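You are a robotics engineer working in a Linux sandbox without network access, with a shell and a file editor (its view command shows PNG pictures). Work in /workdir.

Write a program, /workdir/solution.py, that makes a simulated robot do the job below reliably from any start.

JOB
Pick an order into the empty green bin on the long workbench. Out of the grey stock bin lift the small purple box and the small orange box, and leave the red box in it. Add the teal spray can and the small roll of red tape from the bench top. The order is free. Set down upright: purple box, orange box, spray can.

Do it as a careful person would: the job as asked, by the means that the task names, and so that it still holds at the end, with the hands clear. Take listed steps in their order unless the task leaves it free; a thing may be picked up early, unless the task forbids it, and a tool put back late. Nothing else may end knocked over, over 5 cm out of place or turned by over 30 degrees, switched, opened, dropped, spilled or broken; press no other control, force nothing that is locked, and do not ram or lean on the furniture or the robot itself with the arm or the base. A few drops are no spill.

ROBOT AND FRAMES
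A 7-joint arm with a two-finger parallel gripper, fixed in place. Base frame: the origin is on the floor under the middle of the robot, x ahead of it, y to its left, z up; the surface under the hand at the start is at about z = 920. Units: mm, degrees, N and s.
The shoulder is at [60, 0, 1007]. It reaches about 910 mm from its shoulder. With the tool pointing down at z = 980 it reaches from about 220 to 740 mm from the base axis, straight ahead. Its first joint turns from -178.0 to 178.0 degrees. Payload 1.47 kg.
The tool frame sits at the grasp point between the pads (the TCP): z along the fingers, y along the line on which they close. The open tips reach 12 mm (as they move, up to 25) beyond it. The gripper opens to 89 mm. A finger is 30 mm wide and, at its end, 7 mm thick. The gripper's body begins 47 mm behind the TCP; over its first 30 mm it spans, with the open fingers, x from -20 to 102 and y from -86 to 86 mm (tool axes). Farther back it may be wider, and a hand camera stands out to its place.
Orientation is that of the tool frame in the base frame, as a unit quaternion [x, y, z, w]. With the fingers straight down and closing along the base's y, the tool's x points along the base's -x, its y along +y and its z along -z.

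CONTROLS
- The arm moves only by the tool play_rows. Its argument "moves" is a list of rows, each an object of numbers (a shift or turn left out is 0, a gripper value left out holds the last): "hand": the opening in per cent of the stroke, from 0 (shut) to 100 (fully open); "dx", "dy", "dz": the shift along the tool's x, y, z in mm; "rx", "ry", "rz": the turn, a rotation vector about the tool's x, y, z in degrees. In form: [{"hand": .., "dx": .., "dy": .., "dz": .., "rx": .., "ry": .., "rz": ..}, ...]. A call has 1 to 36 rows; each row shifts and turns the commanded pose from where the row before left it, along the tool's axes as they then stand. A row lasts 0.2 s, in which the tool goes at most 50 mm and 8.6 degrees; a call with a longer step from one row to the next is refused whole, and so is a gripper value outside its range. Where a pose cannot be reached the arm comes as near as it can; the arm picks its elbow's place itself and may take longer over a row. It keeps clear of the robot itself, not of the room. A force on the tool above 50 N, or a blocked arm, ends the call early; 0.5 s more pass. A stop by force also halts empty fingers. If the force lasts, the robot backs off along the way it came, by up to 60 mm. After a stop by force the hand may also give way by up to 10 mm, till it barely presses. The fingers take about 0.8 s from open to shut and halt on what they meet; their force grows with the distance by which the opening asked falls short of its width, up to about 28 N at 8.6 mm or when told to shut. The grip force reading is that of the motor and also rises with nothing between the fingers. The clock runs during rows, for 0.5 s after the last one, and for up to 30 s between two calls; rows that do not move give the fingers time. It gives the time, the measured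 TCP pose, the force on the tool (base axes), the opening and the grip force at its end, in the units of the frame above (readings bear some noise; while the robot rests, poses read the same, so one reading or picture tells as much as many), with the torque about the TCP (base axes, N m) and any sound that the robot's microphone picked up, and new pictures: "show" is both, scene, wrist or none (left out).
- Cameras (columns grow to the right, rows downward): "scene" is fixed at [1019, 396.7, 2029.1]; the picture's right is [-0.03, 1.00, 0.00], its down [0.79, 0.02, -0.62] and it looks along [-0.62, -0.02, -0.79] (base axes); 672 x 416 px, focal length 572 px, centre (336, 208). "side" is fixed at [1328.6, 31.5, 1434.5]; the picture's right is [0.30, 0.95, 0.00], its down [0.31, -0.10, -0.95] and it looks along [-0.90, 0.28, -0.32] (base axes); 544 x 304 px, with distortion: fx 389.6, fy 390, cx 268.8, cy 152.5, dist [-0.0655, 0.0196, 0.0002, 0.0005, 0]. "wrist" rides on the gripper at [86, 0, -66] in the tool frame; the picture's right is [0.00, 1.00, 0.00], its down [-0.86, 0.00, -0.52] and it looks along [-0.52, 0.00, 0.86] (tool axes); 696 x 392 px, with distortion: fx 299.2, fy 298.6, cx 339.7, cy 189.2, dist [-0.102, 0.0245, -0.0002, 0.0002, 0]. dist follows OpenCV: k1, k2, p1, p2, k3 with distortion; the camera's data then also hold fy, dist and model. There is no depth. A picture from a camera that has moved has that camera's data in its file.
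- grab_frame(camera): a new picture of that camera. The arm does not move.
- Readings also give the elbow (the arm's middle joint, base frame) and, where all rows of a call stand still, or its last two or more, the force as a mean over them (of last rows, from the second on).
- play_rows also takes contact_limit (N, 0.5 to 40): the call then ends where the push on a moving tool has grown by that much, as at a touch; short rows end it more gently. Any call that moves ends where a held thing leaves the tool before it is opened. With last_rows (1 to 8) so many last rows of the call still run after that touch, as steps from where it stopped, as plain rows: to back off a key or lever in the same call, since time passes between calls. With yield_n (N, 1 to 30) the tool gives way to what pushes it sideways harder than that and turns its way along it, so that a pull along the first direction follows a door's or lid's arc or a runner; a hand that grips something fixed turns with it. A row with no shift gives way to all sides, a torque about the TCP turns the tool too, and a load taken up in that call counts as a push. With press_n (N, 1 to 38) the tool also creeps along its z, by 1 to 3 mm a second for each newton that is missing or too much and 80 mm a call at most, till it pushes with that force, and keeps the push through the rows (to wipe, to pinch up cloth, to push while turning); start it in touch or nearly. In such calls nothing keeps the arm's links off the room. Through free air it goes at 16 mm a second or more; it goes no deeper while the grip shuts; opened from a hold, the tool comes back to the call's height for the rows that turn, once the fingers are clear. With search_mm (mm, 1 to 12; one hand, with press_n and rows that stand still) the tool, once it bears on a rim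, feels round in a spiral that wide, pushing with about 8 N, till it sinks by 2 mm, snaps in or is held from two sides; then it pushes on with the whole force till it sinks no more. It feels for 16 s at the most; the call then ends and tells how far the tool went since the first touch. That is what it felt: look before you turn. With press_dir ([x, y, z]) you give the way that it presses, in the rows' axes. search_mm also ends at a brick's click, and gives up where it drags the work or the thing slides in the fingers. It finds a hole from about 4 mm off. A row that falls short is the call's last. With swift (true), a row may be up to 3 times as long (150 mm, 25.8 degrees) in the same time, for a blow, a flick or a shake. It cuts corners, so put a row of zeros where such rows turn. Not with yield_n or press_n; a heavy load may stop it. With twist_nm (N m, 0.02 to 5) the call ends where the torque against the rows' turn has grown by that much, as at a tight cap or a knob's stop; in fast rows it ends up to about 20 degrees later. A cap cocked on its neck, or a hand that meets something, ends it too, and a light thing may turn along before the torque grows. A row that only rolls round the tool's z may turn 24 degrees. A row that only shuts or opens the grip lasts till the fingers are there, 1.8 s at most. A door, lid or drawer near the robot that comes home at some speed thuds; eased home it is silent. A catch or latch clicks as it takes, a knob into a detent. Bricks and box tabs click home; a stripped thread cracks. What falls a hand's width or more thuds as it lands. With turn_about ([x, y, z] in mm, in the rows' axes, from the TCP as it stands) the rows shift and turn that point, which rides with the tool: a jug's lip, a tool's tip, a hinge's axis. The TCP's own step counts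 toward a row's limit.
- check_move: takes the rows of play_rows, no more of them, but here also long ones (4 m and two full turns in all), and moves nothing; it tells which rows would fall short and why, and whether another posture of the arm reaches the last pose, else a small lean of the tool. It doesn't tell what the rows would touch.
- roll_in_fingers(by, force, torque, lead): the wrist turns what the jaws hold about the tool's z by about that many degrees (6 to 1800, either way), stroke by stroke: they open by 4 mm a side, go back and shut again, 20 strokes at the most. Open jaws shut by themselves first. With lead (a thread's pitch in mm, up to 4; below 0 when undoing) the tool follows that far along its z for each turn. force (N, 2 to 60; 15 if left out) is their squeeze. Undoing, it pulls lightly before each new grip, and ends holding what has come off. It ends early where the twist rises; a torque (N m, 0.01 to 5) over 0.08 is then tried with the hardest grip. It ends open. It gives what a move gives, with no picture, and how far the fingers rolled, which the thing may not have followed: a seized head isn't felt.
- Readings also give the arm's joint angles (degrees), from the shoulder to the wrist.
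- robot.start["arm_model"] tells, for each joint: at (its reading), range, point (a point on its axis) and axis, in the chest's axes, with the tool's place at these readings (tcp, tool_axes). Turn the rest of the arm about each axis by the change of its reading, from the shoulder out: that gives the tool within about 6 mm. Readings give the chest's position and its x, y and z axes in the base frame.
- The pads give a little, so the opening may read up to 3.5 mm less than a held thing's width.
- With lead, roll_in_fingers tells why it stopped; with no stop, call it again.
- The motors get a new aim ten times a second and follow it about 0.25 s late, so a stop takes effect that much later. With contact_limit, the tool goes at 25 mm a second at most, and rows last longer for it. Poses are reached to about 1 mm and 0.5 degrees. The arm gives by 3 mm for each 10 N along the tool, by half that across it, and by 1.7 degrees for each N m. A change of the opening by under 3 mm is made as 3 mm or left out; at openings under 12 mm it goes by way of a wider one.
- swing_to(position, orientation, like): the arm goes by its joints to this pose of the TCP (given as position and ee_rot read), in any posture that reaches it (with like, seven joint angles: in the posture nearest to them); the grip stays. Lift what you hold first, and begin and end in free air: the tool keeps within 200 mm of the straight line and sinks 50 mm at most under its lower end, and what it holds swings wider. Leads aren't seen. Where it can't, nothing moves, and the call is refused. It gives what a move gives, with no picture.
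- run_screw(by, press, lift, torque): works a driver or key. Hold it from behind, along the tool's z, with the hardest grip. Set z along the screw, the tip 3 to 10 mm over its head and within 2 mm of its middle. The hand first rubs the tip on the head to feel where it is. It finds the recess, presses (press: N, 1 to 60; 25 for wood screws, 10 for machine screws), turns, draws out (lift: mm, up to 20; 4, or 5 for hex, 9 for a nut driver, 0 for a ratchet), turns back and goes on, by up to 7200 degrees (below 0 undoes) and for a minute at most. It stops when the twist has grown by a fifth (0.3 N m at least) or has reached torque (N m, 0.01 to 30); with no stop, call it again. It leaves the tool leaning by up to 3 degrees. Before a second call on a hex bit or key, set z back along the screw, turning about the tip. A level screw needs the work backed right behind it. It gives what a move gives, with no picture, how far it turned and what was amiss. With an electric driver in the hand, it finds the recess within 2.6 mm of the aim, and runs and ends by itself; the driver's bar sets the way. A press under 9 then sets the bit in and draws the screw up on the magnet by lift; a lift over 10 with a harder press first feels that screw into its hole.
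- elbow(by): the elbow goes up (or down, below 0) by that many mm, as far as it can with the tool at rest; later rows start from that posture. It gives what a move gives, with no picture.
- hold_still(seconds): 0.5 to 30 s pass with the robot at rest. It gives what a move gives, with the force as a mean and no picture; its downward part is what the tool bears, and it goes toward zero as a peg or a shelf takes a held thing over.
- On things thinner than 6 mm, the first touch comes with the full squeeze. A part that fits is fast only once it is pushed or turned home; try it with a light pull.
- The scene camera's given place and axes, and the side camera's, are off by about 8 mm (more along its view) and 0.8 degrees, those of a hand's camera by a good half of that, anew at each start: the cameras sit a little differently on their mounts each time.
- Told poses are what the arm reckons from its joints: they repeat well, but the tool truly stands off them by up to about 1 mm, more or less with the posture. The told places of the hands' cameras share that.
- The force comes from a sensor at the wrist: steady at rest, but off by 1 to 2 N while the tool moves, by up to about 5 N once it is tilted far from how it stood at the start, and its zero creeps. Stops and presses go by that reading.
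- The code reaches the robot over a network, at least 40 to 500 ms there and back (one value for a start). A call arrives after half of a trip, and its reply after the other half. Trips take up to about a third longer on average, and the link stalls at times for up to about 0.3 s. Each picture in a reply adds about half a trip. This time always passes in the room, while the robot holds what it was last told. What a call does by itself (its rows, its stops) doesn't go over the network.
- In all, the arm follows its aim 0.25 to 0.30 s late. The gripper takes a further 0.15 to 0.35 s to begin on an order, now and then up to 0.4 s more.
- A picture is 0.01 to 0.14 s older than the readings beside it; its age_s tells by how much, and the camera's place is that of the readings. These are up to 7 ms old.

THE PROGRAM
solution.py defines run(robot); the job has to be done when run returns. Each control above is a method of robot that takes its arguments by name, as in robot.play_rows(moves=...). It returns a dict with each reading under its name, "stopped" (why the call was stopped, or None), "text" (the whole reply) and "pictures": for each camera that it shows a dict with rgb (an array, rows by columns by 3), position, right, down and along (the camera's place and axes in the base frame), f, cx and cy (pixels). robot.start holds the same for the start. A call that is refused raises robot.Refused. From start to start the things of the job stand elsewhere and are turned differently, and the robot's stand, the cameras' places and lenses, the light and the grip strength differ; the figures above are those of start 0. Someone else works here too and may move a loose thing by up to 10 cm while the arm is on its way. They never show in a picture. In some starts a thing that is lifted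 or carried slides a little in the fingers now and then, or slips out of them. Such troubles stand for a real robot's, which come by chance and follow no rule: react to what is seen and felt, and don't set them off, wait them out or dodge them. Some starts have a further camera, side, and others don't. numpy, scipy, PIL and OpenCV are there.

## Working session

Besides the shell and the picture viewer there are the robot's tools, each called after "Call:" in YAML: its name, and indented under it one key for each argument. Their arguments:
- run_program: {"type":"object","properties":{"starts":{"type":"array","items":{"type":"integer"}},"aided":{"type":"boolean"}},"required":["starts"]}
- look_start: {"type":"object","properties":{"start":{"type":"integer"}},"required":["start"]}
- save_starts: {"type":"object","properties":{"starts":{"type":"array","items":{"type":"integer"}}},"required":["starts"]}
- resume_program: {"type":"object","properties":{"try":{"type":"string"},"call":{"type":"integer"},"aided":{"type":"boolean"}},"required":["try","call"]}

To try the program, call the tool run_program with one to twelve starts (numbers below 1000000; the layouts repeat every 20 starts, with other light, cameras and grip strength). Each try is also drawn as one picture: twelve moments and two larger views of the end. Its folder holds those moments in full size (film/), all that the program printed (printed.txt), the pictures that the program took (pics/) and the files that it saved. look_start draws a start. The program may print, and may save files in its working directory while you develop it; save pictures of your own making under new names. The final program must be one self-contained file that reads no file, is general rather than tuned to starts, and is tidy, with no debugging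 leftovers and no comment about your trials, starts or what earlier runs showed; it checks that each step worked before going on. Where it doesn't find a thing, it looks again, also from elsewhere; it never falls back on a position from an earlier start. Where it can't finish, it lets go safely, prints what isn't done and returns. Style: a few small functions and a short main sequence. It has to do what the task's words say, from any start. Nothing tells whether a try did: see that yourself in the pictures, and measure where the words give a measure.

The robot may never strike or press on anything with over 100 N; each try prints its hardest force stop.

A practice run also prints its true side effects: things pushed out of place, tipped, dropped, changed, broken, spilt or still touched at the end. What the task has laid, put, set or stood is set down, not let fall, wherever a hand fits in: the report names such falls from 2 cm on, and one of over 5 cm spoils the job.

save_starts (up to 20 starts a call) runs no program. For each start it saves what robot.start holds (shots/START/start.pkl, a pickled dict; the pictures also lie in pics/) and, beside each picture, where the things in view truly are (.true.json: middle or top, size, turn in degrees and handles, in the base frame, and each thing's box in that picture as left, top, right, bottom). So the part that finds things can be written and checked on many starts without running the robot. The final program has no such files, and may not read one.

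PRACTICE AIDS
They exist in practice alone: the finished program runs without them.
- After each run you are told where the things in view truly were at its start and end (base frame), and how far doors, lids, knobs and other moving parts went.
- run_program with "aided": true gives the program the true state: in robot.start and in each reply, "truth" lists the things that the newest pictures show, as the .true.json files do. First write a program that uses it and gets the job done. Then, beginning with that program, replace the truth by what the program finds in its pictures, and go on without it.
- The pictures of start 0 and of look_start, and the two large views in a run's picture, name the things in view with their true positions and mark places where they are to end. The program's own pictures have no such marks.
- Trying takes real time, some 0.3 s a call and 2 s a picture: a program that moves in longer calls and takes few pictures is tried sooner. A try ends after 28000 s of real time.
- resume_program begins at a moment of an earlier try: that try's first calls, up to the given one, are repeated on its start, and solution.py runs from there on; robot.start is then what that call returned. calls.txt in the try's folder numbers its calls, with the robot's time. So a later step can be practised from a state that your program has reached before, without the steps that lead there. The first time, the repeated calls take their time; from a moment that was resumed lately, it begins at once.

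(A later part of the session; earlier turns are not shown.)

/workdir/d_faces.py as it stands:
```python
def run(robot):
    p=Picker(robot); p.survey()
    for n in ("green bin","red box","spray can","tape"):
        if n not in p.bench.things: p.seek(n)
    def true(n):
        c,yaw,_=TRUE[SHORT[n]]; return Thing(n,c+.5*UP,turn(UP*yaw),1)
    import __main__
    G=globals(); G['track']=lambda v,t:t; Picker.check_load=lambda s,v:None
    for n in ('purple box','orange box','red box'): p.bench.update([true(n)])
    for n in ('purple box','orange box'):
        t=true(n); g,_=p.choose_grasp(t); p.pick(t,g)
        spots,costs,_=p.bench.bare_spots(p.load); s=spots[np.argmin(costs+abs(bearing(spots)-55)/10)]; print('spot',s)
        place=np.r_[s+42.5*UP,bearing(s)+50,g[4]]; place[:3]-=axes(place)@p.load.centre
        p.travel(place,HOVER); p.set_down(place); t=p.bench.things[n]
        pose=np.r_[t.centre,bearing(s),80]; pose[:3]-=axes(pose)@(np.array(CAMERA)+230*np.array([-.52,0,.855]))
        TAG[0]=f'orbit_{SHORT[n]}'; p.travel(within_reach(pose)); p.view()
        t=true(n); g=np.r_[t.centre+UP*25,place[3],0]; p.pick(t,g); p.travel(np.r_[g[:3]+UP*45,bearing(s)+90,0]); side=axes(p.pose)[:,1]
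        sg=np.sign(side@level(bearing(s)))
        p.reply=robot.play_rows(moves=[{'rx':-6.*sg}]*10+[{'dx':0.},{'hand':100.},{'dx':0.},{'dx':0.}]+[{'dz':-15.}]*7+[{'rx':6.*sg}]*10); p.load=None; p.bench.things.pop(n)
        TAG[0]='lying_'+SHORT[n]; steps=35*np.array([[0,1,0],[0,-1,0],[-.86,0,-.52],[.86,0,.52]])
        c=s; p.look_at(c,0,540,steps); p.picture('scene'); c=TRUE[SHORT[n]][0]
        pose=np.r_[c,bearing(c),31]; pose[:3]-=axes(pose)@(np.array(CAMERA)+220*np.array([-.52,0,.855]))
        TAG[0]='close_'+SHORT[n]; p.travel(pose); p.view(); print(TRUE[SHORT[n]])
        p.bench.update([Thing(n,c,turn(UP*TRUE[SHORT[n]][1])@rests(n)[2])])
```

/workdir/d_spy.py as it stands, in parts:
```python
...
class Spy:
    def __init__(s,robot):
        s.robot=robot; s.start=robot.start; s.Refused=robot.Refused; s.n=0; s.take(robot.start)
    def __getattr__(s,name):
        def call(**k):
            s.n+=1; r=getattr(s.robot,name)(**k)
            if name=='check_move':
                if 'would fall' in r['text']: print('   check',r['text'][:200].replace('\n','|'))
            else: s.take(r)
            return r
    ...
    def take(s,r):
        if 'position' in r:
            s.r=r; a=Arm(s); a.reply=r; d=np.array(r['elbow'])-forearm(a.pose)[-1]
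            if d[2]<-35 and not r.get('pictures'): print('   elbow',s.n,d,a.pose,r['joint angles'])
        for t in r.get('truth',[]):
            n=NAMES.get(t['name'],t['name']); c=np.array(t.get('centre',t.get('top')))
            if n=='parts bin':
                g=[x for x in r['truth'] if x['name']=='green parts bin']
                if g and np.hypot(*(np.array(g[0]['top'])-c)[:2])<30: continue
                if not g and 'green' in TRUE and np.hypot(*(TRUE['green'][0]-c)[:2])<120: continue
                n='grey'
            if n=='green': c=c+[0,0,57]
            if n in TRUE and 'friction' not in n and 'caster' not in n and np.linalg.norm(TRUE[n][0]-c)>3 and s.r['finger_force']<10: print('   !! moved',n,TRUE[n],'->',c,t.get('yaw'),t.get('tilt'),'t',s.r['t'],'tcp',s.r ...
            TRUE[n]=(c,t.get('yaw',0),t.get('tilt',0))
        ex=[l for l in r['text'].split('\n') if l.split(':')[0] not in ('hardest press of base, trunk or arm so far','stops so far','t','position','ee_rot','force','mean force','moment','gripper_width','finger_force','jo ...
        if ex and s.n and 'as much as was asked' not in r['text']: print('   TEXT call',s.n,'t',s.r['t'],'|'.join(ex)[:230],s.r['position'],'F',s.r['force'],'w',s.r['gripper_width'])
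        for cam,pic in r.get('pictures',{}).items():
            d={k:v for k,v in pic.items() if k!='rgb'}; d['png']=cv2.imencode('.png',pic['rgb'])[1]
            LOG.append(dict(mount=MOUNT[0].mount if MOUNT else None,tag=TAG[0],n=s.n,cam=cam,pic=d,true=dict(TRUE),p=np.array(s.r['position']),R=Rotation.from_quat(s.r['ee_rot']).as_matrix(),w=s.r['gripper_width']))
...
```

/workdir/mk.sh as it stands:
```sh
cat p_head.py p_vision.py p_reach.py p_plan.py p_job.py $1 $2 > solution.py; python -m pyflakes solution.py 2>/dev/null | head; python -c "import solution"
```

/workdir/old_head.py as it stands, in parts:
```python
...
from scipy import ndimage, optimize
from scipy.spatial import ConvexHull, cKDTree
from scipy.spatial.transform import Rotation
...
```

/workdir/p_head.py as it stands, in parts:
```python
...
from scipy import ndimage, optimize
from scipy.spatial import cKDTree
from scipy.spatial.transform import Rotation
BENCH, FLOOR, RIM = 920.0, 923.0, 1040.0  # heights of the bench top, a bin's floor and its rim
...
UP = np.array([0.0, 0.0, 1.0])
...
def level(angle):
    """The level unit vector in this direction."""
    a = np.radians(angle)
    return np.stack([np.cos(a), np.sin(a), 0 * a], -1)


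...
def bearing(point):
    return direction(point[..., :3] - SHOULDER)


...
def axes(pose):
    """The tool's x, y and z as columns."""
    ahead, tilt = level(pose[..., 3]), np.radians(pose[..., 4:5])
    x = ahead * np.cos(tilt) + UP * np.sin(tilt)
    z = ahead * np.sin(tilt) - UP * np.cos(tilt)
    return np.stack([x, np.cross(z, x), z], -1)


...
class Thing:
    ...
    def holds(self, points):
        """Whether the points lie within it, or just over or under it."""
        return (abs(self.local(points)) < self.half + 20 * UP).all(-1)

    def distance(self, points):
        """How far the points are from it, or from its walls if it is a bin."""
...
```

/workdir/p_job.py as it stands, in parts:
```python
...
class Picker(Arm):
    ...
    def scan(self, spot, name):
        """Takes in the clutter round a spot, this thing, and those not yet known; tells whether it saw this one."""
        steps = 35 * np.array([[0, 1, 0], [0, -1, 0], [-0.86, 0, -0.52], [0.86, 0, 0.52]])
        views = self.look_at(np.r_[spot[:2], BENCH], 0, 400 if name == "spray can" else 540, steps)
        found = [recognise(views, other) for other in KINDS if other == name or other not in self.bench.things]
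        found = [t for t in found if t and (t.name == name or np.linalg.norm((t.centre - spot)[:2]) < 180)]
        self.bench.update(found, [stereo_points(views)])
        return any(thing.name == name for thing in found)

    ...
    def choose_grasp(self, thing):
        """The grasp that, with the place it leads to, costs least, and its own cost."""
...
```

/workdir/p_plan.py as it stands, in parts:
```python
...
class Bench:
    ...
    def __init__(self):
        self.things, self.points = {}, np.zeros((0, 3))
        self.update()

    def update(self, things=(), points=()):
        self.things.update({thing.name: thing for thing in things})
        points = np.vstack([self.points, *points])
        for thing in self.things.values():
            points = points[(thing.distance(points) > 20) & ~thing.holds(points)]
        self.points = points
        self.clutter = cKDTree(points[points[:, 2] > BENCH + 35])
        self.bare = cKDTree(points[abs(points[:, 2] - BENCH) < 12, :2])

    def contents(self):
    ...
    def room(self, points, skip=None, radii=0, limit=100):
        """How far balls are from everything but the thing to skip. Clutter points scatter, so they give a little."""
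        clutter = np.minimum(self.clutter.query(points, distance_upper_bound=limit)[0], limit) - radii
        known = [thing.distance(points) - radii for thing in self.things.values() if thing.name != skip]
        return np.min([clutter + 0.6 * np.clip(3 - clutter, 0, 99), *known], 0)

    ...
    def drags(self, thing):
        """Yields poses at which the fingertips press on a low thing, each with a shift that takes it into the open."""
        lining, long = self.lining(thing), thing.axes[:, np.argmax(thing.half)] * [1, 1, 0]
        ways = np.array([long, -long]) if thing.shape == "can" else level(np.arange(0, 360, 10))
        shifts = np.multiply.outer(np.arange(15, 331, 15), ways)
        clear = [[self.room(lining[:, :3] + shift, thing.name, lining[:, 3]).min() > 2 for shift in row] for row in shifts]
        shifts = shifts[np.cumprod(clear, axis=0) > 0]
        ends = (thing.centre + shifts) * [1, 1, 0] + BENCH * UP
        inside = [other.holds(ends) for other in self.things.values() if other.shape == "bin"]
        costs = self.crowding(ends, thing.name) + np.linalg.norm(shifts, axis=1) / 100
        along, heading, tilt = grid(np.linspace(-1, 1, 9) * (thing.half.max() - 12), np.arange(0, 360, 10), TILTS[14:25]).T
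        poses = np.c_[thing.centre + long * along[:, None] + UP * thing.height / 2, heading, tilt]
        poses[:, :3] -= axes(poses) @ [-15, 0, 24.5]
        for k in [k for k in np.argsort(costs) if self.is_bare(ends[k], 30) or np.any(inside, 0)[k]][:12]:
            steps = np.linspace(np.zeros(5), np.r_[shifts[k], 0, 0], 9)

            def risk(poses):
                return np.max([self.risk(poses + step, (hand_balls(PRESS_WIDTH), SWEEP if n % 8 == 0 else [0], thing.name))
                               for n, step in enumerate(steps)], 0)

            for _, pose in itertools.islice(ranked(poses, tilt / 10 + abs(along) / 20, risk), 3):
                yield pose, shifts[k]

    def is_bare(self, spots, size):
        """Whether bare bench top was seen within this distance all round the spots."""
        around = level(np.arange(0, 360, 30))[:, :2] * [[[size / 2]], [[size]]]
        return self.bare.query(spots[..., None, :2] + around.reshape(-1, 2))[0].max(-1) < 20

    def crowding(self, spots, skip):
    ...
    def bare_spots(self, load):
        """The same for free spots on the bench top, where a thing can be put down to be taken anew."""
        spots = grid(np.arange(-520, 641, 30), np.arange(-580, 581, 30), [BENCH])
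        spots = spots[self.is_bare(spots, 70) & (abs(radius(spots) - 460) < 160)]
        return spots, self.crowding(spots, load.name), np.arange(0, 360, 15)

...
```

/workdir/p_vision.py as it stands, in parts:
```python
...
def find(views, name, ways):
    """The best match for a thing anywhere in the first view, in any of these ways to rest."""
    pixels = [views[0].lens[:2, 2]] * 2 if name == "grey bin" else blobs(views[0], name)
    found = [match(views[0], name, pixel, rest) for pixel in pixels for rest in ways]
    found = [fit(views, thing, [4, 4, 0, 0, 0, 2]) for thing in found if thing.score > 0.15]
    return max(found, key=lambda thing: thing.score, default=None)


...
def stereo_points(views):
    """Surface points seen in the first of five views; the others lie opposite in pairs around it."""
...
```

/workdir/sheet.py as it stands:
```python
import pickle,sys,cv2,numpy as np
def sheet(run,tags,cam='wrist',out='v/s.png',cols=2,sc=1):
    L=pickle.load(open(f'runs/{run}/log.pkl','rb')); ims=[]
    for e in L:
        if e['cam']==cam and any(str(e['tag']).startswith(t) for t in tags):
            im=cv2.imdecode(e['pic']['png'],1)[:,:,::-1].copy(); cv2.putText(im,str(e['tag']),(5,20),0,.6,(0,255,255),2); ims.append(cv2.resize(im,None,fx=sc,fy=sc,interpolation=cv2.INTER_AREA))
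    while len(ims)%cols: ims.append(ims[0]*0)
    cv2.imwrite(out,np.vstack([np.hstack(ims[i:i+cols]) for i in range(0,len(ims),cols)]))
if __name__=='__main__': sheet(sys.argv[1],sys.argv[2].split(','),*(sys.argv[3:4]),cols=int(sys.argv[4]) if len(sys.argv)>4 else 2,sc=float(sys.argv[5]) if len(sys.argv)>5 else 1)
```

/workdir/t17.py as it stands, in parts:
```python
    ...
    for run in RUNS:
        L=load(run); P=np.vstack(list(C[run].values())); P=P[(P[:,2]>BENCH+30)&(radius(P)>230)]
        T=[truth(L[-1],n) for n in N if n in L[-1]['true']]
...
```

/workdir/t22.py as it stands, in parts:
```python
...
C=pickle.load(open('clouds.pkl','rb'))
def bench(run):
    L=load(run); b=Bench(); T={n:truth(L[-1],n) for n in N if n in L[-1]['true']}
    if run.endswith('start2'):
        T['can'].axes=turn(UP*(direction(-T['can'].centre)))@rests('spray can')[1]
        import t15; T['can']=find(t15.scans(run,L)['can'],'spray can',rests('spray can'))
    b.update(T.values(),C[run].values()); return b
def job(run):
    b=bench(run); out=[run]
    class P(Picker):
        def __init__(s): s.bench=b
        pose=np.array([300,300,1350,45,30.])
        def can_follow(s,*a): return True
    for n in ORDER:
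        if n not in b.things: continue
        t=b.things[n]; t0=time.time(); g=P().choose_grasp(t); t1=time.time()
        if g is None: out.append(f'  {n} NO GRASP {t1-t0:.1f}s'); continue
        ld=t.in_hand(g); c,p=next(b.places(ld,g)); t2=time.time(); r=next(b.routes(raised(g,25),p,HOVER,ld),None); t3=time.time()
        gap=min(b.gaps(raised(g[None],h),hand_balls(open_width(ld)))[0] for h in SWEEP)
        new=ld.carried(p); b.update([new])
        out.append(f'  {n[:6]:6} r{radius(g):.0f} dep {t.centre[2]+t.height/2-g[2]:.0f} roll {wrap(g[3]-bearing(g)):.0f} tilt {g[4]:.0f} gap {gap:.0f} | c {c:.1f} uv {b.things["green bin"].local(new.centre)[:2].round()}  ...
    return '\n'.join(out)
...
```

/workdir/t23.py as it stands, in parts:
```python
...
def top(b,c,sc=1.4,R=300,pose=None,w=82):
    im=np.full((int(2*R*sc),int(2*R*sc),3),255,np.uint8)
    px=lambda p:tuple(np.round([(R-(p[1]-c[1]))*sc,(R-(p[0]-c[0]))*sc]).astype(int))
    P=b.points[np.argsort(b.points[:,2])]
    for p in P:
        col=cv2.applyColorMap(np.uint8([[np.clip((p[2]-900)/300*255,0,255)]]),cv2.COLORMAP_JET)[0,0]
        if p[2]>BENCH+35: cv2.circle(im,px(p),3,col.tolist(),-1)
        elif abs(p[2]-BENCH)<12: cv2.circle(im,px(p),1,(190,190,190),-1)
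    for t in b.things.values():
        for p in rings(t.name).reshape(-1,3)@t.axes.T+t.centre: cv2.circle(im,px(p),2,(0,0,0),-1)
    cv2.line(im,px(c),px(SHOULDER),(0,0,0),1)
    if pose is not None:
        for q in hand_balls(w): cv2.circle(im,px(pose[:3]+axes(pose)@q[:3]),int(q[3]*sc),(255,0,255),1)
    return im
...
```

View /workdir/v/s.png

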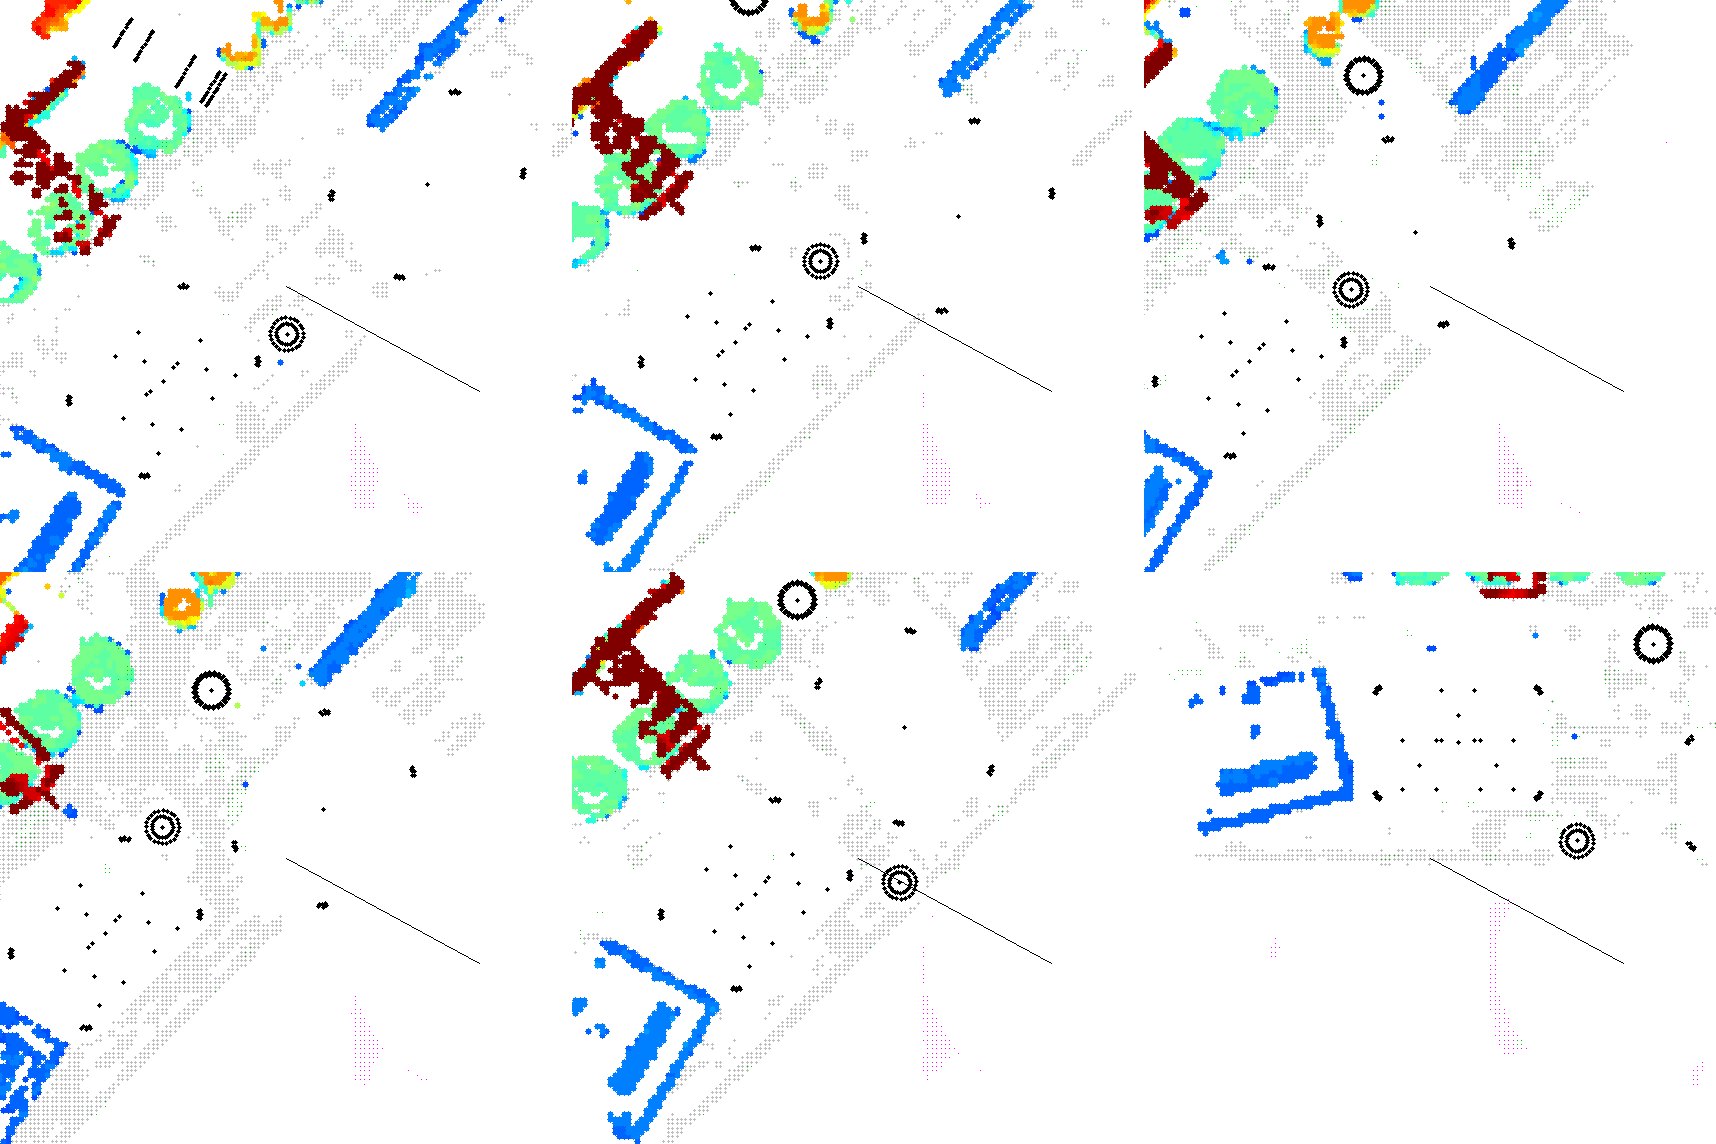

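```bash
cd /workdir && export OMP_NUM_THREADS=1 && python - <<'E'
import re
s=open('p_plan.py').read()
s=s.replace('''        self.things, self.points = {}, np.zeros((0, 3))
        self.update()

    def update(self, things=(), points=()):
        self.things.update({thing.name: thing for thing in things})
        points = np.vstack([self.points, *points])
        for thing in self.things.values():
            points = points[(thing.distance(points) > 20) & ~thing.holds(points)]
        self.points = points
        self.clutter = cKDTree(points[points[:, 2] > BENCH + 35])
        self.bare = cKDTree(points[abs(points[:, 2] - BENCH) < 12, :2])
''','''        self.things, self.top, self.clutter = {}, np.zeros((0, 2)), cKDTree(np.zeros((0, 3)))

    def update(self, things, points=np.zeros((0, 3))):
        self.things.update({thing.name: thing for thing in things})
        self.top = np.r_[self.top, points[abs(points[:, 2] - BENCH) < 12, :2]]
        points = np.r_[self.clutter.data, points[points[:, 2] > BENCH + 35]]
        for thing in self.things.values():
            points = points[(thing.distance(points) > 20) & ~thing.holds(points)]
        self.clutter = cKDTree(points)
''')
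s=s.replace('''        """Whether bare bench top was seen within this distance all round the spots."""
        around = level(np.arange(0, 360, 30))[:, :2] * [[[size / 2]], [[size]]]
        return self.bare.query(spots[..., None, :2] + around.reshape(-1, 2))[0].max(-1) < 20
''','''        """Whether bare bench top was seen near the spots, and at least this far all round them."""
        edges = ConvexHull(self.top).equations
        within = (spots[:, :2] @ edges[:, :2].T + edges[:, 2] < -size).all(1)
        return within & (cKDTree(self.top).query(spots[:, :2], 10)[0][:, -1] < 60)
''')
s=s.replace('''        inside = [other.holds(ends) for other in self.things.values() if other.shape == "bin"]
''','''        safe = np.any([self.is_bare(ends, 40), *(t.holds(ends) for t in self.things.values() if t.shape == "bin")], 0)
''').replace('[k for k in np.argsort(costs) if self.is_bare(ends[k], 30) or np.any(inside, 0)[k]]','[k for k in np.argsort(costs) if safe[k]]')
open('p_plan.py','w').write(s)
s=open('p_head.py').read().replace('import cKDTree','import ConvexHull, cKDTree'); open('p_head.py','w').write(s)
s=open('p_job.py').read().replace('[stereo_points(views)]','stereo_points(views)'); open('p_job.py','w').write(s)
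s=open('t22.py').read().replace('C[run].values()','np.vstack(list(C[run].values()))').replace('g=P().choose_grasp(t)','g,_=P().choose_grasp(t)'); open('t22.py','w').write(s)
s=open('t23.py').read().replace('P=b.points[np.argsort(b.points[:,2])]','P=np.r_[b.clutter.data,np.c_[b.top,np.full(len(b.top),BENCH)]]; P=P[np.argsort(P[:,2])]'); open('t23.py','w').write(s)
E
cat > t26.py <<'E'
from t23 import *
ims=[]
for run in ('008_start2','008_start6','011_start59','011_start40','010_start55','009_start45'):
    b=bench(run); im=top(b,np.array([250,350,0]),sc=.45,R=520)
    px=lambda p:tuple(np.round([(520-(p[1]-350))*.45,(520-(p[0]-250))*.45]).astype(int))
    s,c,_=b.bare_spots(b.things['purple box'])
    ok=b.room(s+12*UP,'purple box')>30
    for p,k in zip(s[ok],c[ok]): cv2.circle(im,px(p),int(max(1,8-k)),(255,0,255),-1)
    ims.append(im); print(run,ok.sum(),c.min())
cv2.imwrite('v/s.png',np.vstack([np.hstack(ims[:3]),np.hstack(ims[3:])]))
E
python t26.py; sh mk.sh d_faces.py d_spy.py
```

```text
008_start2 132 0.8970202123929963
008_start6 76 1.692053123698927
011_start59 145 0.07083237635885326
011_start40 109 1.6375089567243988
010_start55 97 0.40212741883452624
009_start45 138 3.1147275739773526
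```

View /workdir/v/s.png

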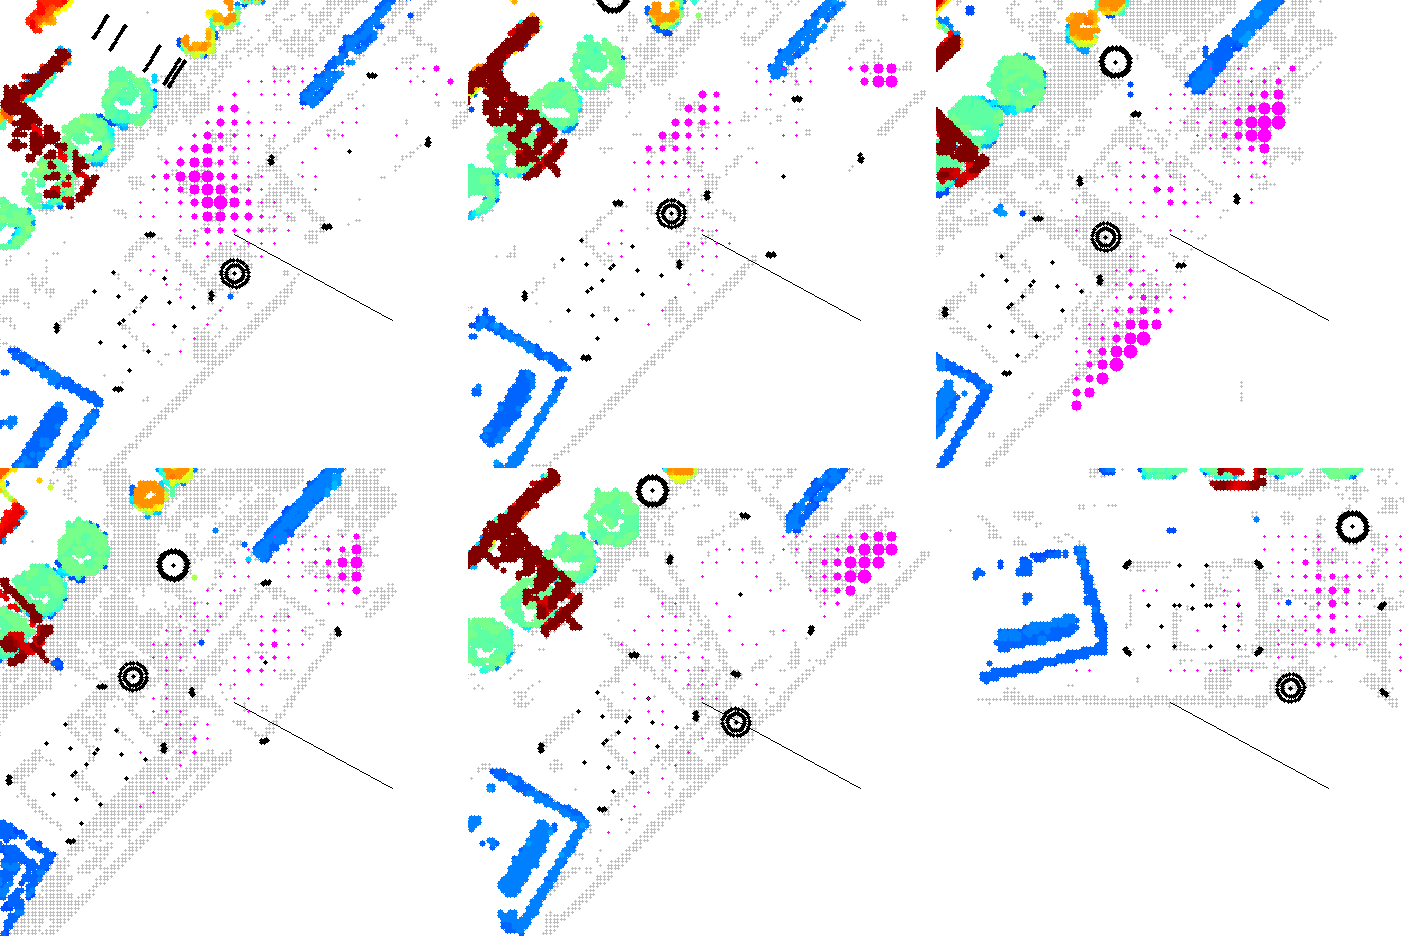

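Call:
run_program:
  starts: [22]
  aided: true

```text
start 22: the program crashed; ended at 169 s after 148 calls; force stops 0; side effects: none; picture: runs/017_start22/film.png
truly, at the start (base frame, mm): rivets box middle [99.0, 495.0, 965.0], turned -135.0 degrees; green parts bin top [435.0, 94.0, 923.0], turned 40.0 degrees; wall anchors box middle [0.0, 594.0, 965.0], turned -135.0 degrees; starting fluid spray can middle [660.0, 561.0, 953.0], turned 148.0 degrees; electrical tape roll middle [163.0, 349.0, 929.0], turned -123.0 degrees; parts bin middle [78.0, 573.0, 980.0], turned -135.0 degrees; roofing nails box middle [113.0, 608.0, 965.0], turned -135.0 degrees
truly, at the end (base frame, mm): rivets box middle [360.0, 440.0, 962.0], turned -35.0 degrees; green parts bin top [435.0, 94.0, 923.0], turned 40.0 degrees; wall anchors box middle [0.0, 594.0, 965.0], turned -135.0 degrees; starting fluid spray can middle [660.0, 561.0, 953.0], turned 148.0 degrees; electrical tape roll middle [163.0, 349.0, 929.0], turned -123.0 degrees; parts bin middle [435.0, 94.0, 980.0], turned 40.0 degrees; parts bin middle [78.0, 573.0, 980.0], turned -135.0 degrees; roofing nails box middle [113.0, 608.0, 965.0], turned -135.0 degrees; quart floor paint can middle [553.0, 585.0, 981.0], turned 21.0 degrees; duct tape roll middle [352.0, 706.0, 1211.0], turned -45.0 degrees; quart varnish can middle [465.0, 681.0, 981.0], turned -17.0 degrees; marking spray can middle [684.0, 429.0, 1020.0], turned 42.0 degrees; flat file middle [703.0, 158.0, 930.0], turned -45.0 degrees
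spot [320. 380. 920.]
Traceback (most recent call last):
<run_path>.Setback: no way to a viewpoint
Traceback (most recent call last):
  File "solution.py", line 1066, in run
    try: _run(Spy(robot))
         ~~~~^^^^^^^^^^^^
  File "solution.py", line 984, in run
    c=s; p.look_at(c,0,540,steps); p.picture('scene'); c=TRUE[SHORT[n]][0]
         ~~~~~~~~~^^^^^^^^^^^^^^^
  File "solution.py", line 745, in look_at
    raise Setback("no way to a viewpoint")
<run_path>.Setback: no way to a viewpoint
```

```bash
cd /workdir && cut -c1-260 runs/017_start22/out.txt | head -70
```

```text
   survey #13 t14 cpu1 [ 0.6 -3.5  4.8 -0.1  0.2  0.3]
      recognise green s0.87 up[0.0, 0.0, 1.0] err [1.7 1.9 0. ] dyaw -0.3
      recognise grey bin None
      recognise red box None
      recognise purple box None
      recognise orange box None
      recognise spray can None
      recognise tape s0.54 up[0.0, 0.0, 1.0] err [0.8 3.3 0.5]
   scan #27 t26 cpu6 green bin [434.7  98.2 980. ] True
   !! moved masking tape roll (array([ 450.,  803., 1211.]), -45.0, 90) -> [ 205.  983. 1321.] -45.0 90 t 47.5 tcp [104.0, 549.6, 1289.5]
   !! moved masking tape roll (array([ 205.,  983., 1321.]), -45.0, 90) -> [ 450.  803. 1211.] -45.0 90 t 47.5 tcp [104.0, 549.6, 1289.5]
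   !! moved masking tape roll (array([ 450.,  803., 1211.]), -45.0, 90) -> [ 205.  983. 1321.] -45.0 90 t 47.5 tcp [104.0, 549.6, 1289.5]
      recognise grey s0.94 up[0.0, 0.0, 1.0] err [-0.2  1.1 -0. ] dyaw -0.1
      recognise red s0.74 up[0.0, 0.0, -1.0] err [-0.3  0.8 -2.5] dyaw -0.7
      recognise purple s0.76 up[0.0, 0.0, -1.0] err [ 0.9  1.4 -2.5] dyaw 0.7
      recognise orange s0.64 up[0.0, 0.0, 1.0] err [-0.7  1.9 -2.5] dyaw -0.2
      recognise spray can None
      recognise tape s0.78 up[0.0, 0.0, 1.0] err [ 1.3 -0.1  0.5]
   scan #43 t48 cpu7 red box [109.6 611.  962.5] True
   !! moved masking tape roll (array([ 205.,  983., 1321.]), -45.0, 90) -> [ 450.  803. 1211.] -45.0 90 t 47.5 tcp [104.0, 549.6, 1289.5]
   !! moved masking tape roll (array([ 450.,  803., 1211.]), -45.0, 90) -> [ 205.  983. 1321.] -45.0 90 t 47.5 tcp [104.0, 549.6, 1289.5]
   !! moved masking tape roll (array([ 205.,  983., 1321.]), -45.0, 90) -> [ 450.  803. 1211.] -45.0 90 t 47.5 tcp [104.0, 549.6, 1289.5]
   !! moved masking tape roll (array([ 450.,  803., 1211.]), -45.0, 90) -> [ 205.  983. 1321.] -45.0 90 t 47.5 tcp [104.0, 549.6, 1289.5]
      recognise can s0.54 up[-1.0, 0.0, 0.0] err [0.8 1.9 0. ] tilt 90
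      recognise tape None
   scan #57 t65 cpu3 spray can [686.9 579.1 953. ] True
      recognise tape s0.89 up[0.0, 0.0, 1.0] err [0.8 0.7 0.5]
   scan #72 t81 cpu3 tape [162.6 350.6 929.5] True
   choose_grasp #73 t81 cpu1 purple box [  99.  495. 1000.   45.    0.] r497 roll-40 cost 16.6 depth 8
   pick #85 t102 cpu0 w 60.1 F [0.3, -0.1, -4.1] joints [56.4, 4.0, 30.3, 103.3, -2.5, 73.3, 42.5]
spot [320. 380. 920.]
   set_down #93 t123 cpu0 True [320.1 380.1 997.1 105.6   0. ] r461 roll50 dz 0.1 uv [ 91.8 293.2]
   check would fall short: row 23, 24, 25 (row 23: the arm would meet the robot's body; short by 17.0 mm and 0.0 degrees; no clear posture reaches the last pose from here; it does with the tool turned by [1.0,
   check would fall short: row 25, 26, 27, 28 (row 25: the arm would meet the robot's body; short by 5.0 mm and 0.0 degrees; no clear posture reaches the last pose from here; it does with the tool turned by [1
   check would fall short: row 28, 29, 30 (row 28: the arm would meet the robot's body; short by 18.0 mm and 0.0 degrees; no clear posture reaches the last pose from here; it does with the tool turned by [1.0,
   elbow 99 [102.5 -89.5 -99.1] [ 251.3  278.  1071.9   55.8   80.1] [75.7, -81.2, -45.2, 177.1, -123.3, 17.9, 81.2]
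   TEXT call 100 t 132.3 out of reach, approached as far as the arm can: row 1 [251.4, 278.0, 1071.9] F [-0.8, 0.2, 0.2] w 73.6
   elbow 101 [ -19.3 -134.9 -111.9] [ 251.6  278.7 1026.1   55.3   80.2] [64.9, -66.8, -23.4, 174.8, -161.7, 11.1, 141.0]
   TEXT call 101 t 133.5 out of reach, approached as far as the arm can: row 3 (row 3: the arm would meet the robot's body; short by 8.0 mm and 0.0 degrees) [251.6, 278.7, 1026.1] F [-0.5, 0.3, 0.3] w 73.6
   elbow 102 [ -27.3 -125.7 -106.3] [ 251.7  278.6 1026.1   55.3   80.1] [63.1, -65.9, -19.1, 174.3, -164.7, 10.4, 147.9]
   TEXT call 102 t 134.6 out of reach, approached as far as the arm can: row 1 [251.7, 278.6, 1026.1] F [-0.8, 0.1, 0.2] w 73.6
   elbow 104 [ -27.3 -125.2 -106.1] [ 251.8  278.6 1026.1   55.2   80.1] [63.1, -65.9, -19.1, 174.3, -164.7, 10.4, 147.8]
   elbow 107 [ 73.9 150.9 -77.1] [ 320.   380.1 1076.1  105.9    0. ] [70.1, 33.6, -29.9, 56.2, -164.0, -93.8, 119.7]
   elbow 108 [ 73.9 150.9 -77.2] [ 320.   380.  1076.1  105.9    0. ] [70.1, 33.5, -29.9, 56.3, -164.0, -93.7, 119.7]
   TEXT call 108 t 141.9 out of reach, approached as far as the arm can: row 1 [320.0, 380.0, 1076.1] F [0.0, 0.1, 0.0] w 73.6
   elbow 109 [ 89.5 141.7 -77. ] [ 320.6  379.9 1084.8  105.5    0.2] [59.4, 32.6, -8.3, 52.9, -175.5, -94.7, 127.2]
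   TEXT call 109 t 142.8 out of reach, approached as far as the arm can: row 1 (row 1: joint 5, 6 at its end (1 is at the shoulder); short by 5.0 mm and 0.0 degrees) [320.6, 379.9, 1084.8] F [0.0, -0.3, 0.0] w 73.6
   elbow 110 [ 89.5 141.6 -77. ] [ 320.3  380.  1085.   105.4    0.1] [59.5, 32.6, -8.5, 52.9, -175.4, -94.7, 127.3]
   TEXT call 110 t 143.7 out of reach, approached as far as the arm can: row 1 [320.3, 380.0, 1085.0] F [0.1, 0.1, -0.1] w 73.6
   elbow 112 [ 66.9 143.1 -68.1] [ 320.   379.9 1035.2  105.8    0.1] [70.3, 30.5, -25.9, 66.9, -167.0, -85.2, 120.5]
   elbow 114 [ 58.5 137.4 -65.3] [319.9 379.8 987.4 105.4   0.2] [71.7, 30.0, -26.1, 75.9, -166.9, -77.0, 120.3]
   elbow 115 [ 58.3 137.1 -65.2] [320.1 379.8 987.5 105.4   0.1] [71.7, 29.9, -26.1, 75.9, -166.9, -77.0, 120.3]
   elbow 116 [ 61.8 140.6 -65.9] [ 319.7  379.7 1012.   105.4    0.1] [71.5, 30.0, -26.6, 71.8, -166.8, -81.0, 120.6]
   pick #117 t153 cpu0 w 60.1 F [0.1, 0.1, -4.2] joints [71.5, 30.0, -26.6, 71.8, -166.8, -81.0, 120.6]
   elbow 119 [ 61.7 140.5 -65.9] [ 319.7  379.8 1011.7  105.4    0.1] [71.5, 30.0, -26.6, 71.8, -166.8, -81.0, 120.5]
   TEXT call 119 t 154.4 out of reach, approached as far as the arm can: row 1 [319.7, 379.8, 1011.7] F [0.3, 0.0, -3.8] w 60.1
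   elbow 120 [ 63.4 139.8 -66.9] [ 320.7  380.2 1013.6  145.4   -0. ] [70.5, 30.3, -25.4, 70.9, -167.4, -81.6, 80.8]
   elbow 121 [ 63.4 139.8 -66.9] [ 320.7  380.2 1013.6  145.4   -0. ] [70.5, 30.3, -25.4, 70.9, -167.4, -81.6, 80.8]
   TEXT call 121 t 158.1 out of reach, approached as far as the arm can: row 1 [320.7, 380.2, 1013.6] F [0.1, -0.2, 0.6] w 60.1
   elbow 122 [ 66.7 142.5 -68.1] [ 320.   380.  1030.3  146.2   -0. ] [70.2, 30.6, -25.5, 67.6, -167.3, -84.6, 80.5]
   elbow 123 [ 66.7 142.6 -68.1] [ 319.9  380.  1030.5  146.2   -0. ] [70.2, 30.6, -25.5, 67.6, -167.3, -84.6, 80.5]
   TEXT call 123 t 160.2 out of reach, approached as far as the arm can: row 1 [319.9, 380.0, 1030.5] F [0.1, 0.4, -4.0] w 60.1
   elbow 124 [-129.1  120.2  -53.6] [ 269.   304.5 1083.2  145.8    0.3] [164.5, 44.9, -147.5, 136.5, -118.1, -58.1, 26.9]
   !! moved purple (array([320., 380., 980.]), -34.0, 0) -> [360. 440. 962.] -35.0 0 t 167.2 tcp [269.0, 304.5, 1083.2]
   TEXT call 124 t 167.2 out of reach, approached as far as the arm can: row 24 (row 24: the arm would meet the robot's body; short by 0.0 mm and 3.0 degrees) [269.0, 304.5, 1083.2] F [-0.2, 0.1, 0.4] w 88.8
   check would fall short: row 4, 5, 6, 7, 8, 9, 10, 11, 12, 13, 14, 15, 16, 17, 18, 19, 20, 21, 22, 23, 24, 29, 31 (row 4: joint 5, 6 at its end (1 is at the shoulder); short by 16.0 mm and 0.0 degrees; anoth
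   check would fall short: row 3, 4, 5, 6, 7, 8, 9, 10, 11, 12, 13, 14, 15, 16, 17, 18, 19, 20, 28, 30 (row 3: joint 6 at its end (1 is at the shoulder); short by 5.0 mm and 0.0 degrees; another posture of the
   check would fall short: row 4, 5, 6, 7, 8, 9, 10, 11, 12, 13, 14, 15, 16, 17, 28, 30 (row 4: joint 5, 6 at its end (1 is at the shoulder); short by 18.0 mm and 0.0 degrees; another posture of the arm reache
   check would fall short: row 4, 5, 6, 7, 8, 9, 10, 11, 12, 13, 14, 15, 21, 27, 29, 31 (row 4: joint 6 at its end (1 is at the shoulder); short by 16.0 mm and 0.0 degrees; another posture of the arm reaches t
   check would fall short: row 4, 5, 6, 7, 8, 9, 10, 11, 12, 13, 14, 15, 16, 17, 18, 19, 20, 21, 22, 23, 24, 25, 26, 27, 28, 29, 30, 31, 32, 33, 34, 35, 36 (row 4: joint 5, 6 at its end (1 is at the shoulder);
```

View /workdir/runs/017_start22/film.png

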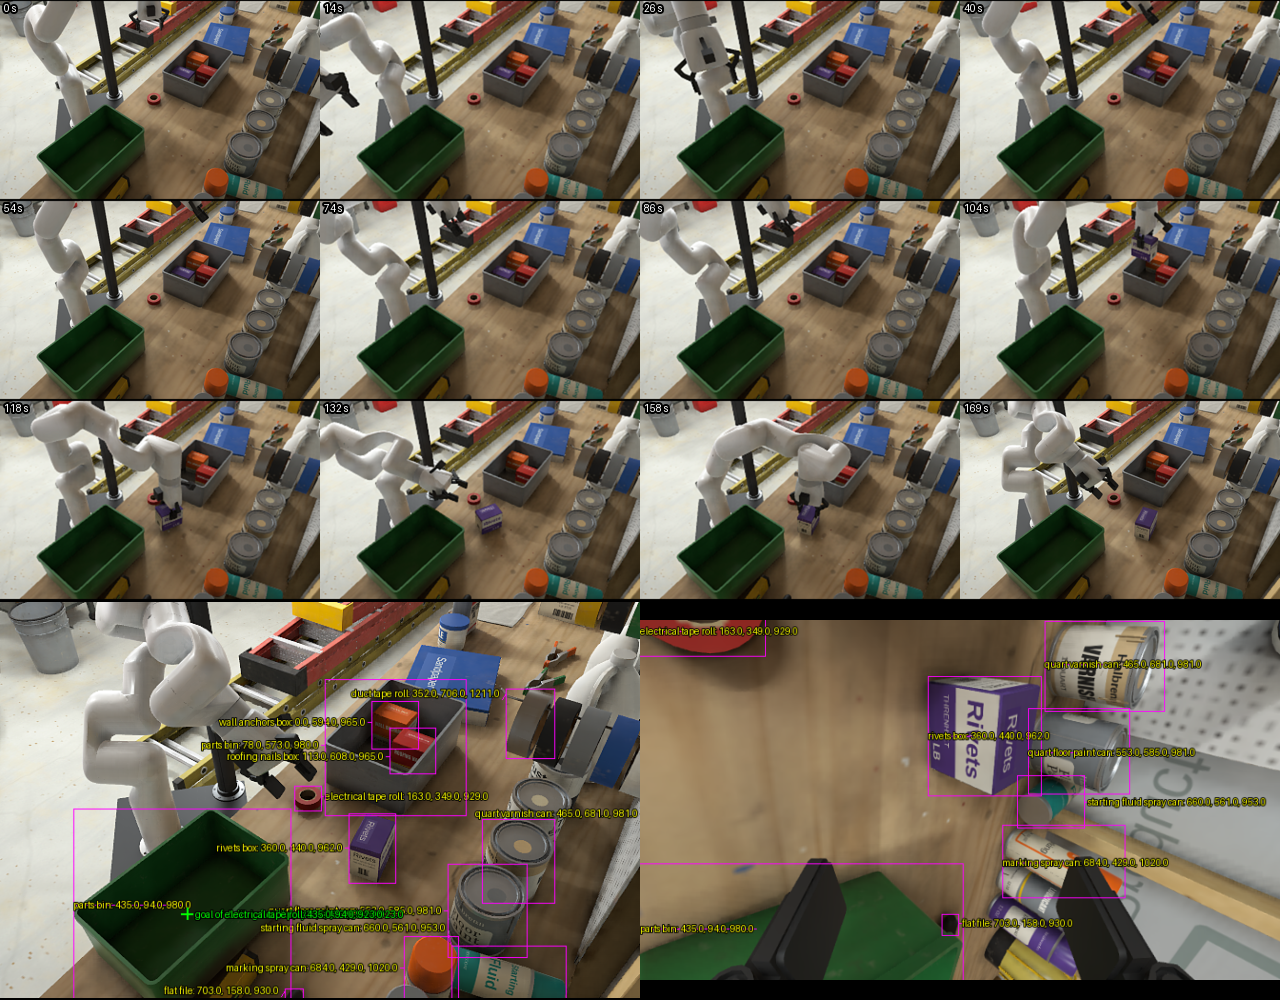

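```bash
cd /workdir && export OMP_NUM_THREADS=1 && python - <<'E'
s=open('d_faces.py').read()
s=s.replace("s=spots[np.argmin(costs+abs(bearing(spots)-55)/10)]","s=np.array([400.,420,920]) if n=='purple box' else np.array([290.,480,920])")
s=s.replace("pose=np.r_[t.centre,bearing(s),80]","pose=np.r_[t.centre,bearing(s),62]").replace("230*np.array","190*np.array")
s=s.replace("side=axes(p.pose)[:,1]","side=axes(p.pose)[:,1]; print(robot.r['joint angles'])")
s=s.replace("UP*45,bearing(s)+90","UP*40,bearing(s)+90").replace("-6.*sg}]*10","-5.5*sg}]*10").replace("6.*sg}]*10","5.5*sg}]*10")
open('d_faces.py','w').write(s)
s=open('d_spy.py').read()
s=s.replace("'friction' not in n and 'caster' not in n and","'friction' not in n and 'caster' not in n and 'masking' not in n and")
s=s.replace("if d[2]<-35 and not r.get('pictures'): print(","if d[2]<-35 and not r.get('pictures') and s.n-getattr(s,'last',0)>8: s.last=s.n; print(")
s=s.replace("self_","self_").replace("s.n=0; s.take","s.n=0; s.last=0; s.take")
s=s.replace("r['text'][:200]","r['text'][r['text'].find('('):][:110]")
open('d_spy.py','w').write(s)
E
sh mk.sh d_faces.py d_spy.py
```

```text
(no output)
```

Call:
run_program:
  starts: [22]
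  aided: true

```text
start 22: the program ran to its end; ended at 275 s after 196 calls; force stops 0; side effects: none; picture: runs/018_start22/film.png
truly, at the start (base frame, mm): rivets box middle [99.0, 495.0, 965.0], turned -135.0 degrees; green parts bin top [435.0, 94.0, 923.0], turned 40.0 degrees; wall anchors box middle [0.0, 594.0, 965.0], turned -135.0 degrees; starting fluid spray can middle [660.0, 561.0, 953.0], turned 148.0 degrees; electrical tape roll middle [163.0, 349.0, 929.0], turned -123.0 degrees; parts bin middle [78.0, 573.0, 980.0], turned -135.0 degrees; roofing nails box middle [113.0, 608.0, 965.0], turned -135.0 degrees
truly, at the end (base frame, mm): rivets box middle [422.0, 446.0, 962.0], turned -41.0 degrees; green parts bin top [435.0, 94.0, 923.0], turned 40.0 degrees; wall anchors box middle [336.0, 520.0, 962.0], turned -26.0 degrees; starting fluid spray can middle [660.0, 561.0, 953.0], turned 148.0 degrees; electrical tape roll middle [163.0, 349.0, 929.0], turned -123.0 degrees; duct tape roll middle [352.0, 706.0, 1211.0], turned -45.0 degrees; quart varnish can middle [465.0, 681.0, 981.0], turned -17.0 degrees; roofing nails box middle [113.0, 608.0, 965.0], turned -135.0 degrees; quart floor paint can middle [553.0, 585.0, 981.0], turned 21.0 degrees; parts bin middle [78.0, 573.0, 980.0], turned -135.0 degrees; friction tape roll middle [385.0, 738.0, 1211.0], turned -45.0 degrees; quart trim enamel can middle [368.0, 769.0, 981.0], turned -44.0 degrees; emery cloth roll middle [417.0, 771.0, 1211.0], turned -45.0 degrees; masking tape roll middle [450.0, 803.0, 1211.0], turned -45.0 degrees; marking spray can middle [684.0, 429.0, 1020.0], turned 42.0 degrees; quart rust primer can middle [273.0, 867.0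, 981.0], turned -7.0 degrees
spot [400. 420. 920.]
[16.9, 15.5, 39.6, 91.4, -9.9, 77.0, -83.1]
(array([422., 446., 962.]), -41.0, 0)
spot [290. 480. 920.]
[33.7, 8.0, 30.3, 98.7, -4.2, 74.6, -89.5]
(array([336., 520., 962.]), -26.0, 0)
```

```bash
cd /workdir && python sheet.py 018_start22 orbit,close wrist 2 1; grep -n "elbow\|check\|TEXT" runs/018_start22/out.txt | cut -c1-200 | head; grep -n "purple\|orange" runs/007_start23/out.txt 2>/dev/null | head -20; ls runs/007_start23 runs/007_start23/film
```

```text
34:   elbow 157 [-123.3   39.4  -35.1] [ 257.6  407.3 1020.8   64.    62.1] [23.0, -37.2, 48.3, 150.5, 125.1, 14.0, -101.7]
36:   TEXT call 158 t 222.0 out of reach, approached as far as the arm can: row 1 [256.5, 408.2, 1020.2] F [-0.7, -2.0, 1.7] w 74.1
17:      held grip_purple [-3.7 -0.4 32.5] -135.0 0 w 60.1 F [0.1, 0.3, 0.3] [-0.05, 0.0, 0.01] z 997.7 t 64.7
19:      held lift_purple [-3.5 -0.6 32.2] -135.0 0 w 60.1 F [-0.1, 0.1, -3.7] [-0.02, -0.01, 0.0] z 1022.4 t 66.3
20:      held rim_purple [ -8.4  -5.3 142.7] -134.0 0 w 9.8 F [-0.1, 0.1, 0.2] [-0.01, -0.02, -0.01] z 1107.9 t 68.1
21:   STOP rim_purple t: 68.1|position: [134.3, 601.1, 1107.9]|ee_rot: [0.922, 0.385, 0.038, -0.015]|force: [-0.1, 0.1, 0.2]|moment: [-0.01, -0.02, -0.01]|gripper_width: 9.8|finger_force: 0.0|joint angles: [78.9, 27.0, 8.6, 58.6, -7.0, 91.2, 40.7]|elbow: [87.1, 177.0, 1244.0]|joints allow a turn about the tool's z of: [140.0, -220.0]|chest position: [-0.1, 0.0, 1007.0]|chest axes: [[1.0, 0.0, 0.0], [0.0, 1.0, 0.0], [0.0, 0.0, 1.0]]|stopped in row 5: the held thing left the tool; the commanded pose is now the measured one [ 134.3  601.1 1107.9] [-0.1, 0.1, 0.2]
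22:      held lost_purple [ -8.5  -5.7 142.6] -134.0 0 w 0.0 F [0.0, 0.0, 0.3] [0.0, -0.01, 0.0] z 1107.8 t 69.5
23:   LOST purple (array([133., 607., 965.]), -134.0, 0)
25:      held grip_purple [-2.7 -0.  21.4] -134.0 0 w 60.1 F [-0.2, 0.0, 0.4] [-0.01, -0.03, 0.0] z 986.6 t 88.6
27:      held lift_purple [-2.5 -0.7 21.1] -134.0 0 w 60.1 F [-0.2, 0.2, -3.6] [-0.03, -0.04, -0.01] z 1012.2 t 90.3
28:      held rim_purple [-3.4 -0.2 21.2] -134.0 0 w 60.1 F [-0.2, 0.1, -3.9] [0.0, -0.04, -0.01] z 1123.4 t 92.3
29:      held up_purple [-3.1  0.5 21.1] -134.0 0 w 60.1 F [-0.1, 0.0, -3.7] [0.01, -0.02, 0.0] z 1194.3 t 94.3
31:      held carry_purple [-3.4 -0.4 26.6] -135.0 1 w 60.1 F [-0.2, 0.0, -3.6] [0.01, -0.02, 0.0] z 1197.8 t 98.6
32:      held above_purple [-3.3 -0.1 26.3] -135.0 1 w 60.1 F [0.0, 0.2, -3.8] [-0.02, -0.01, 0.01] z 1124.5 t 100.4
33:      held low_purple [-3.1  0.2 26.2] -135.0 1 w 60.1 F [-0.1, 0.0, -3.6] [0.01, -0.02, 0.0] z 1008.4 t 103.3
34:      held touch_purple [-3.   0.1 25.6] -135.0 0 w 60.1 F [-0.2, 0.1, -2.1] [-0.08, 0.03, -0.01] z 991.8 t 106.2
35:   STOP touch_purple touch [422.6 292.7 991.8] [-0.2, 0.1, -2.1]
37:      held open_purple [-3.  -0.  26.7] -135.0 0 w 69.4 F [0.0, 0.1, 0.4] [-0.01, -0.01, 0.0] z 991.9 t 107.8
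38:purple placed (array([422., 292., 965.]), -135.0, 0)
40:      held grip_orange [-18.8   0.2  32.7] -135.0 0 w 60.1 F [0.1, -0.2, 0.7] [-0.01, 0.04, 0.01] z 1002.7 t 128.2
42:      held lift_orange [-18.4  -0.2  32.7] -135.0 0 w 60.1 F [0.2, -0.1, -3.8] [0.0, 0.04, 0.01] z 1027.5 t 129.8
43:      held rim_orange [-18.1   0.2  32.3] -135.0 0 w 60.1 F [0.0, -0.1, -3.5] [-0.02, 0.03, 0.01] z 1137.0 t 131.9
runs/007_start23:
calls.txt
film
film.png
log.pkl
out.txt
pics
printed.txt
solution.py

runs/007_start23/film:
00_0s.png
01_20s.png
02_32s.png
03_50s.png
04_62s.png
05_77s.png
06_89s.png
07_106s.png
08_120s.png
09_139s.png
10_155s.png
11_179s.png
```

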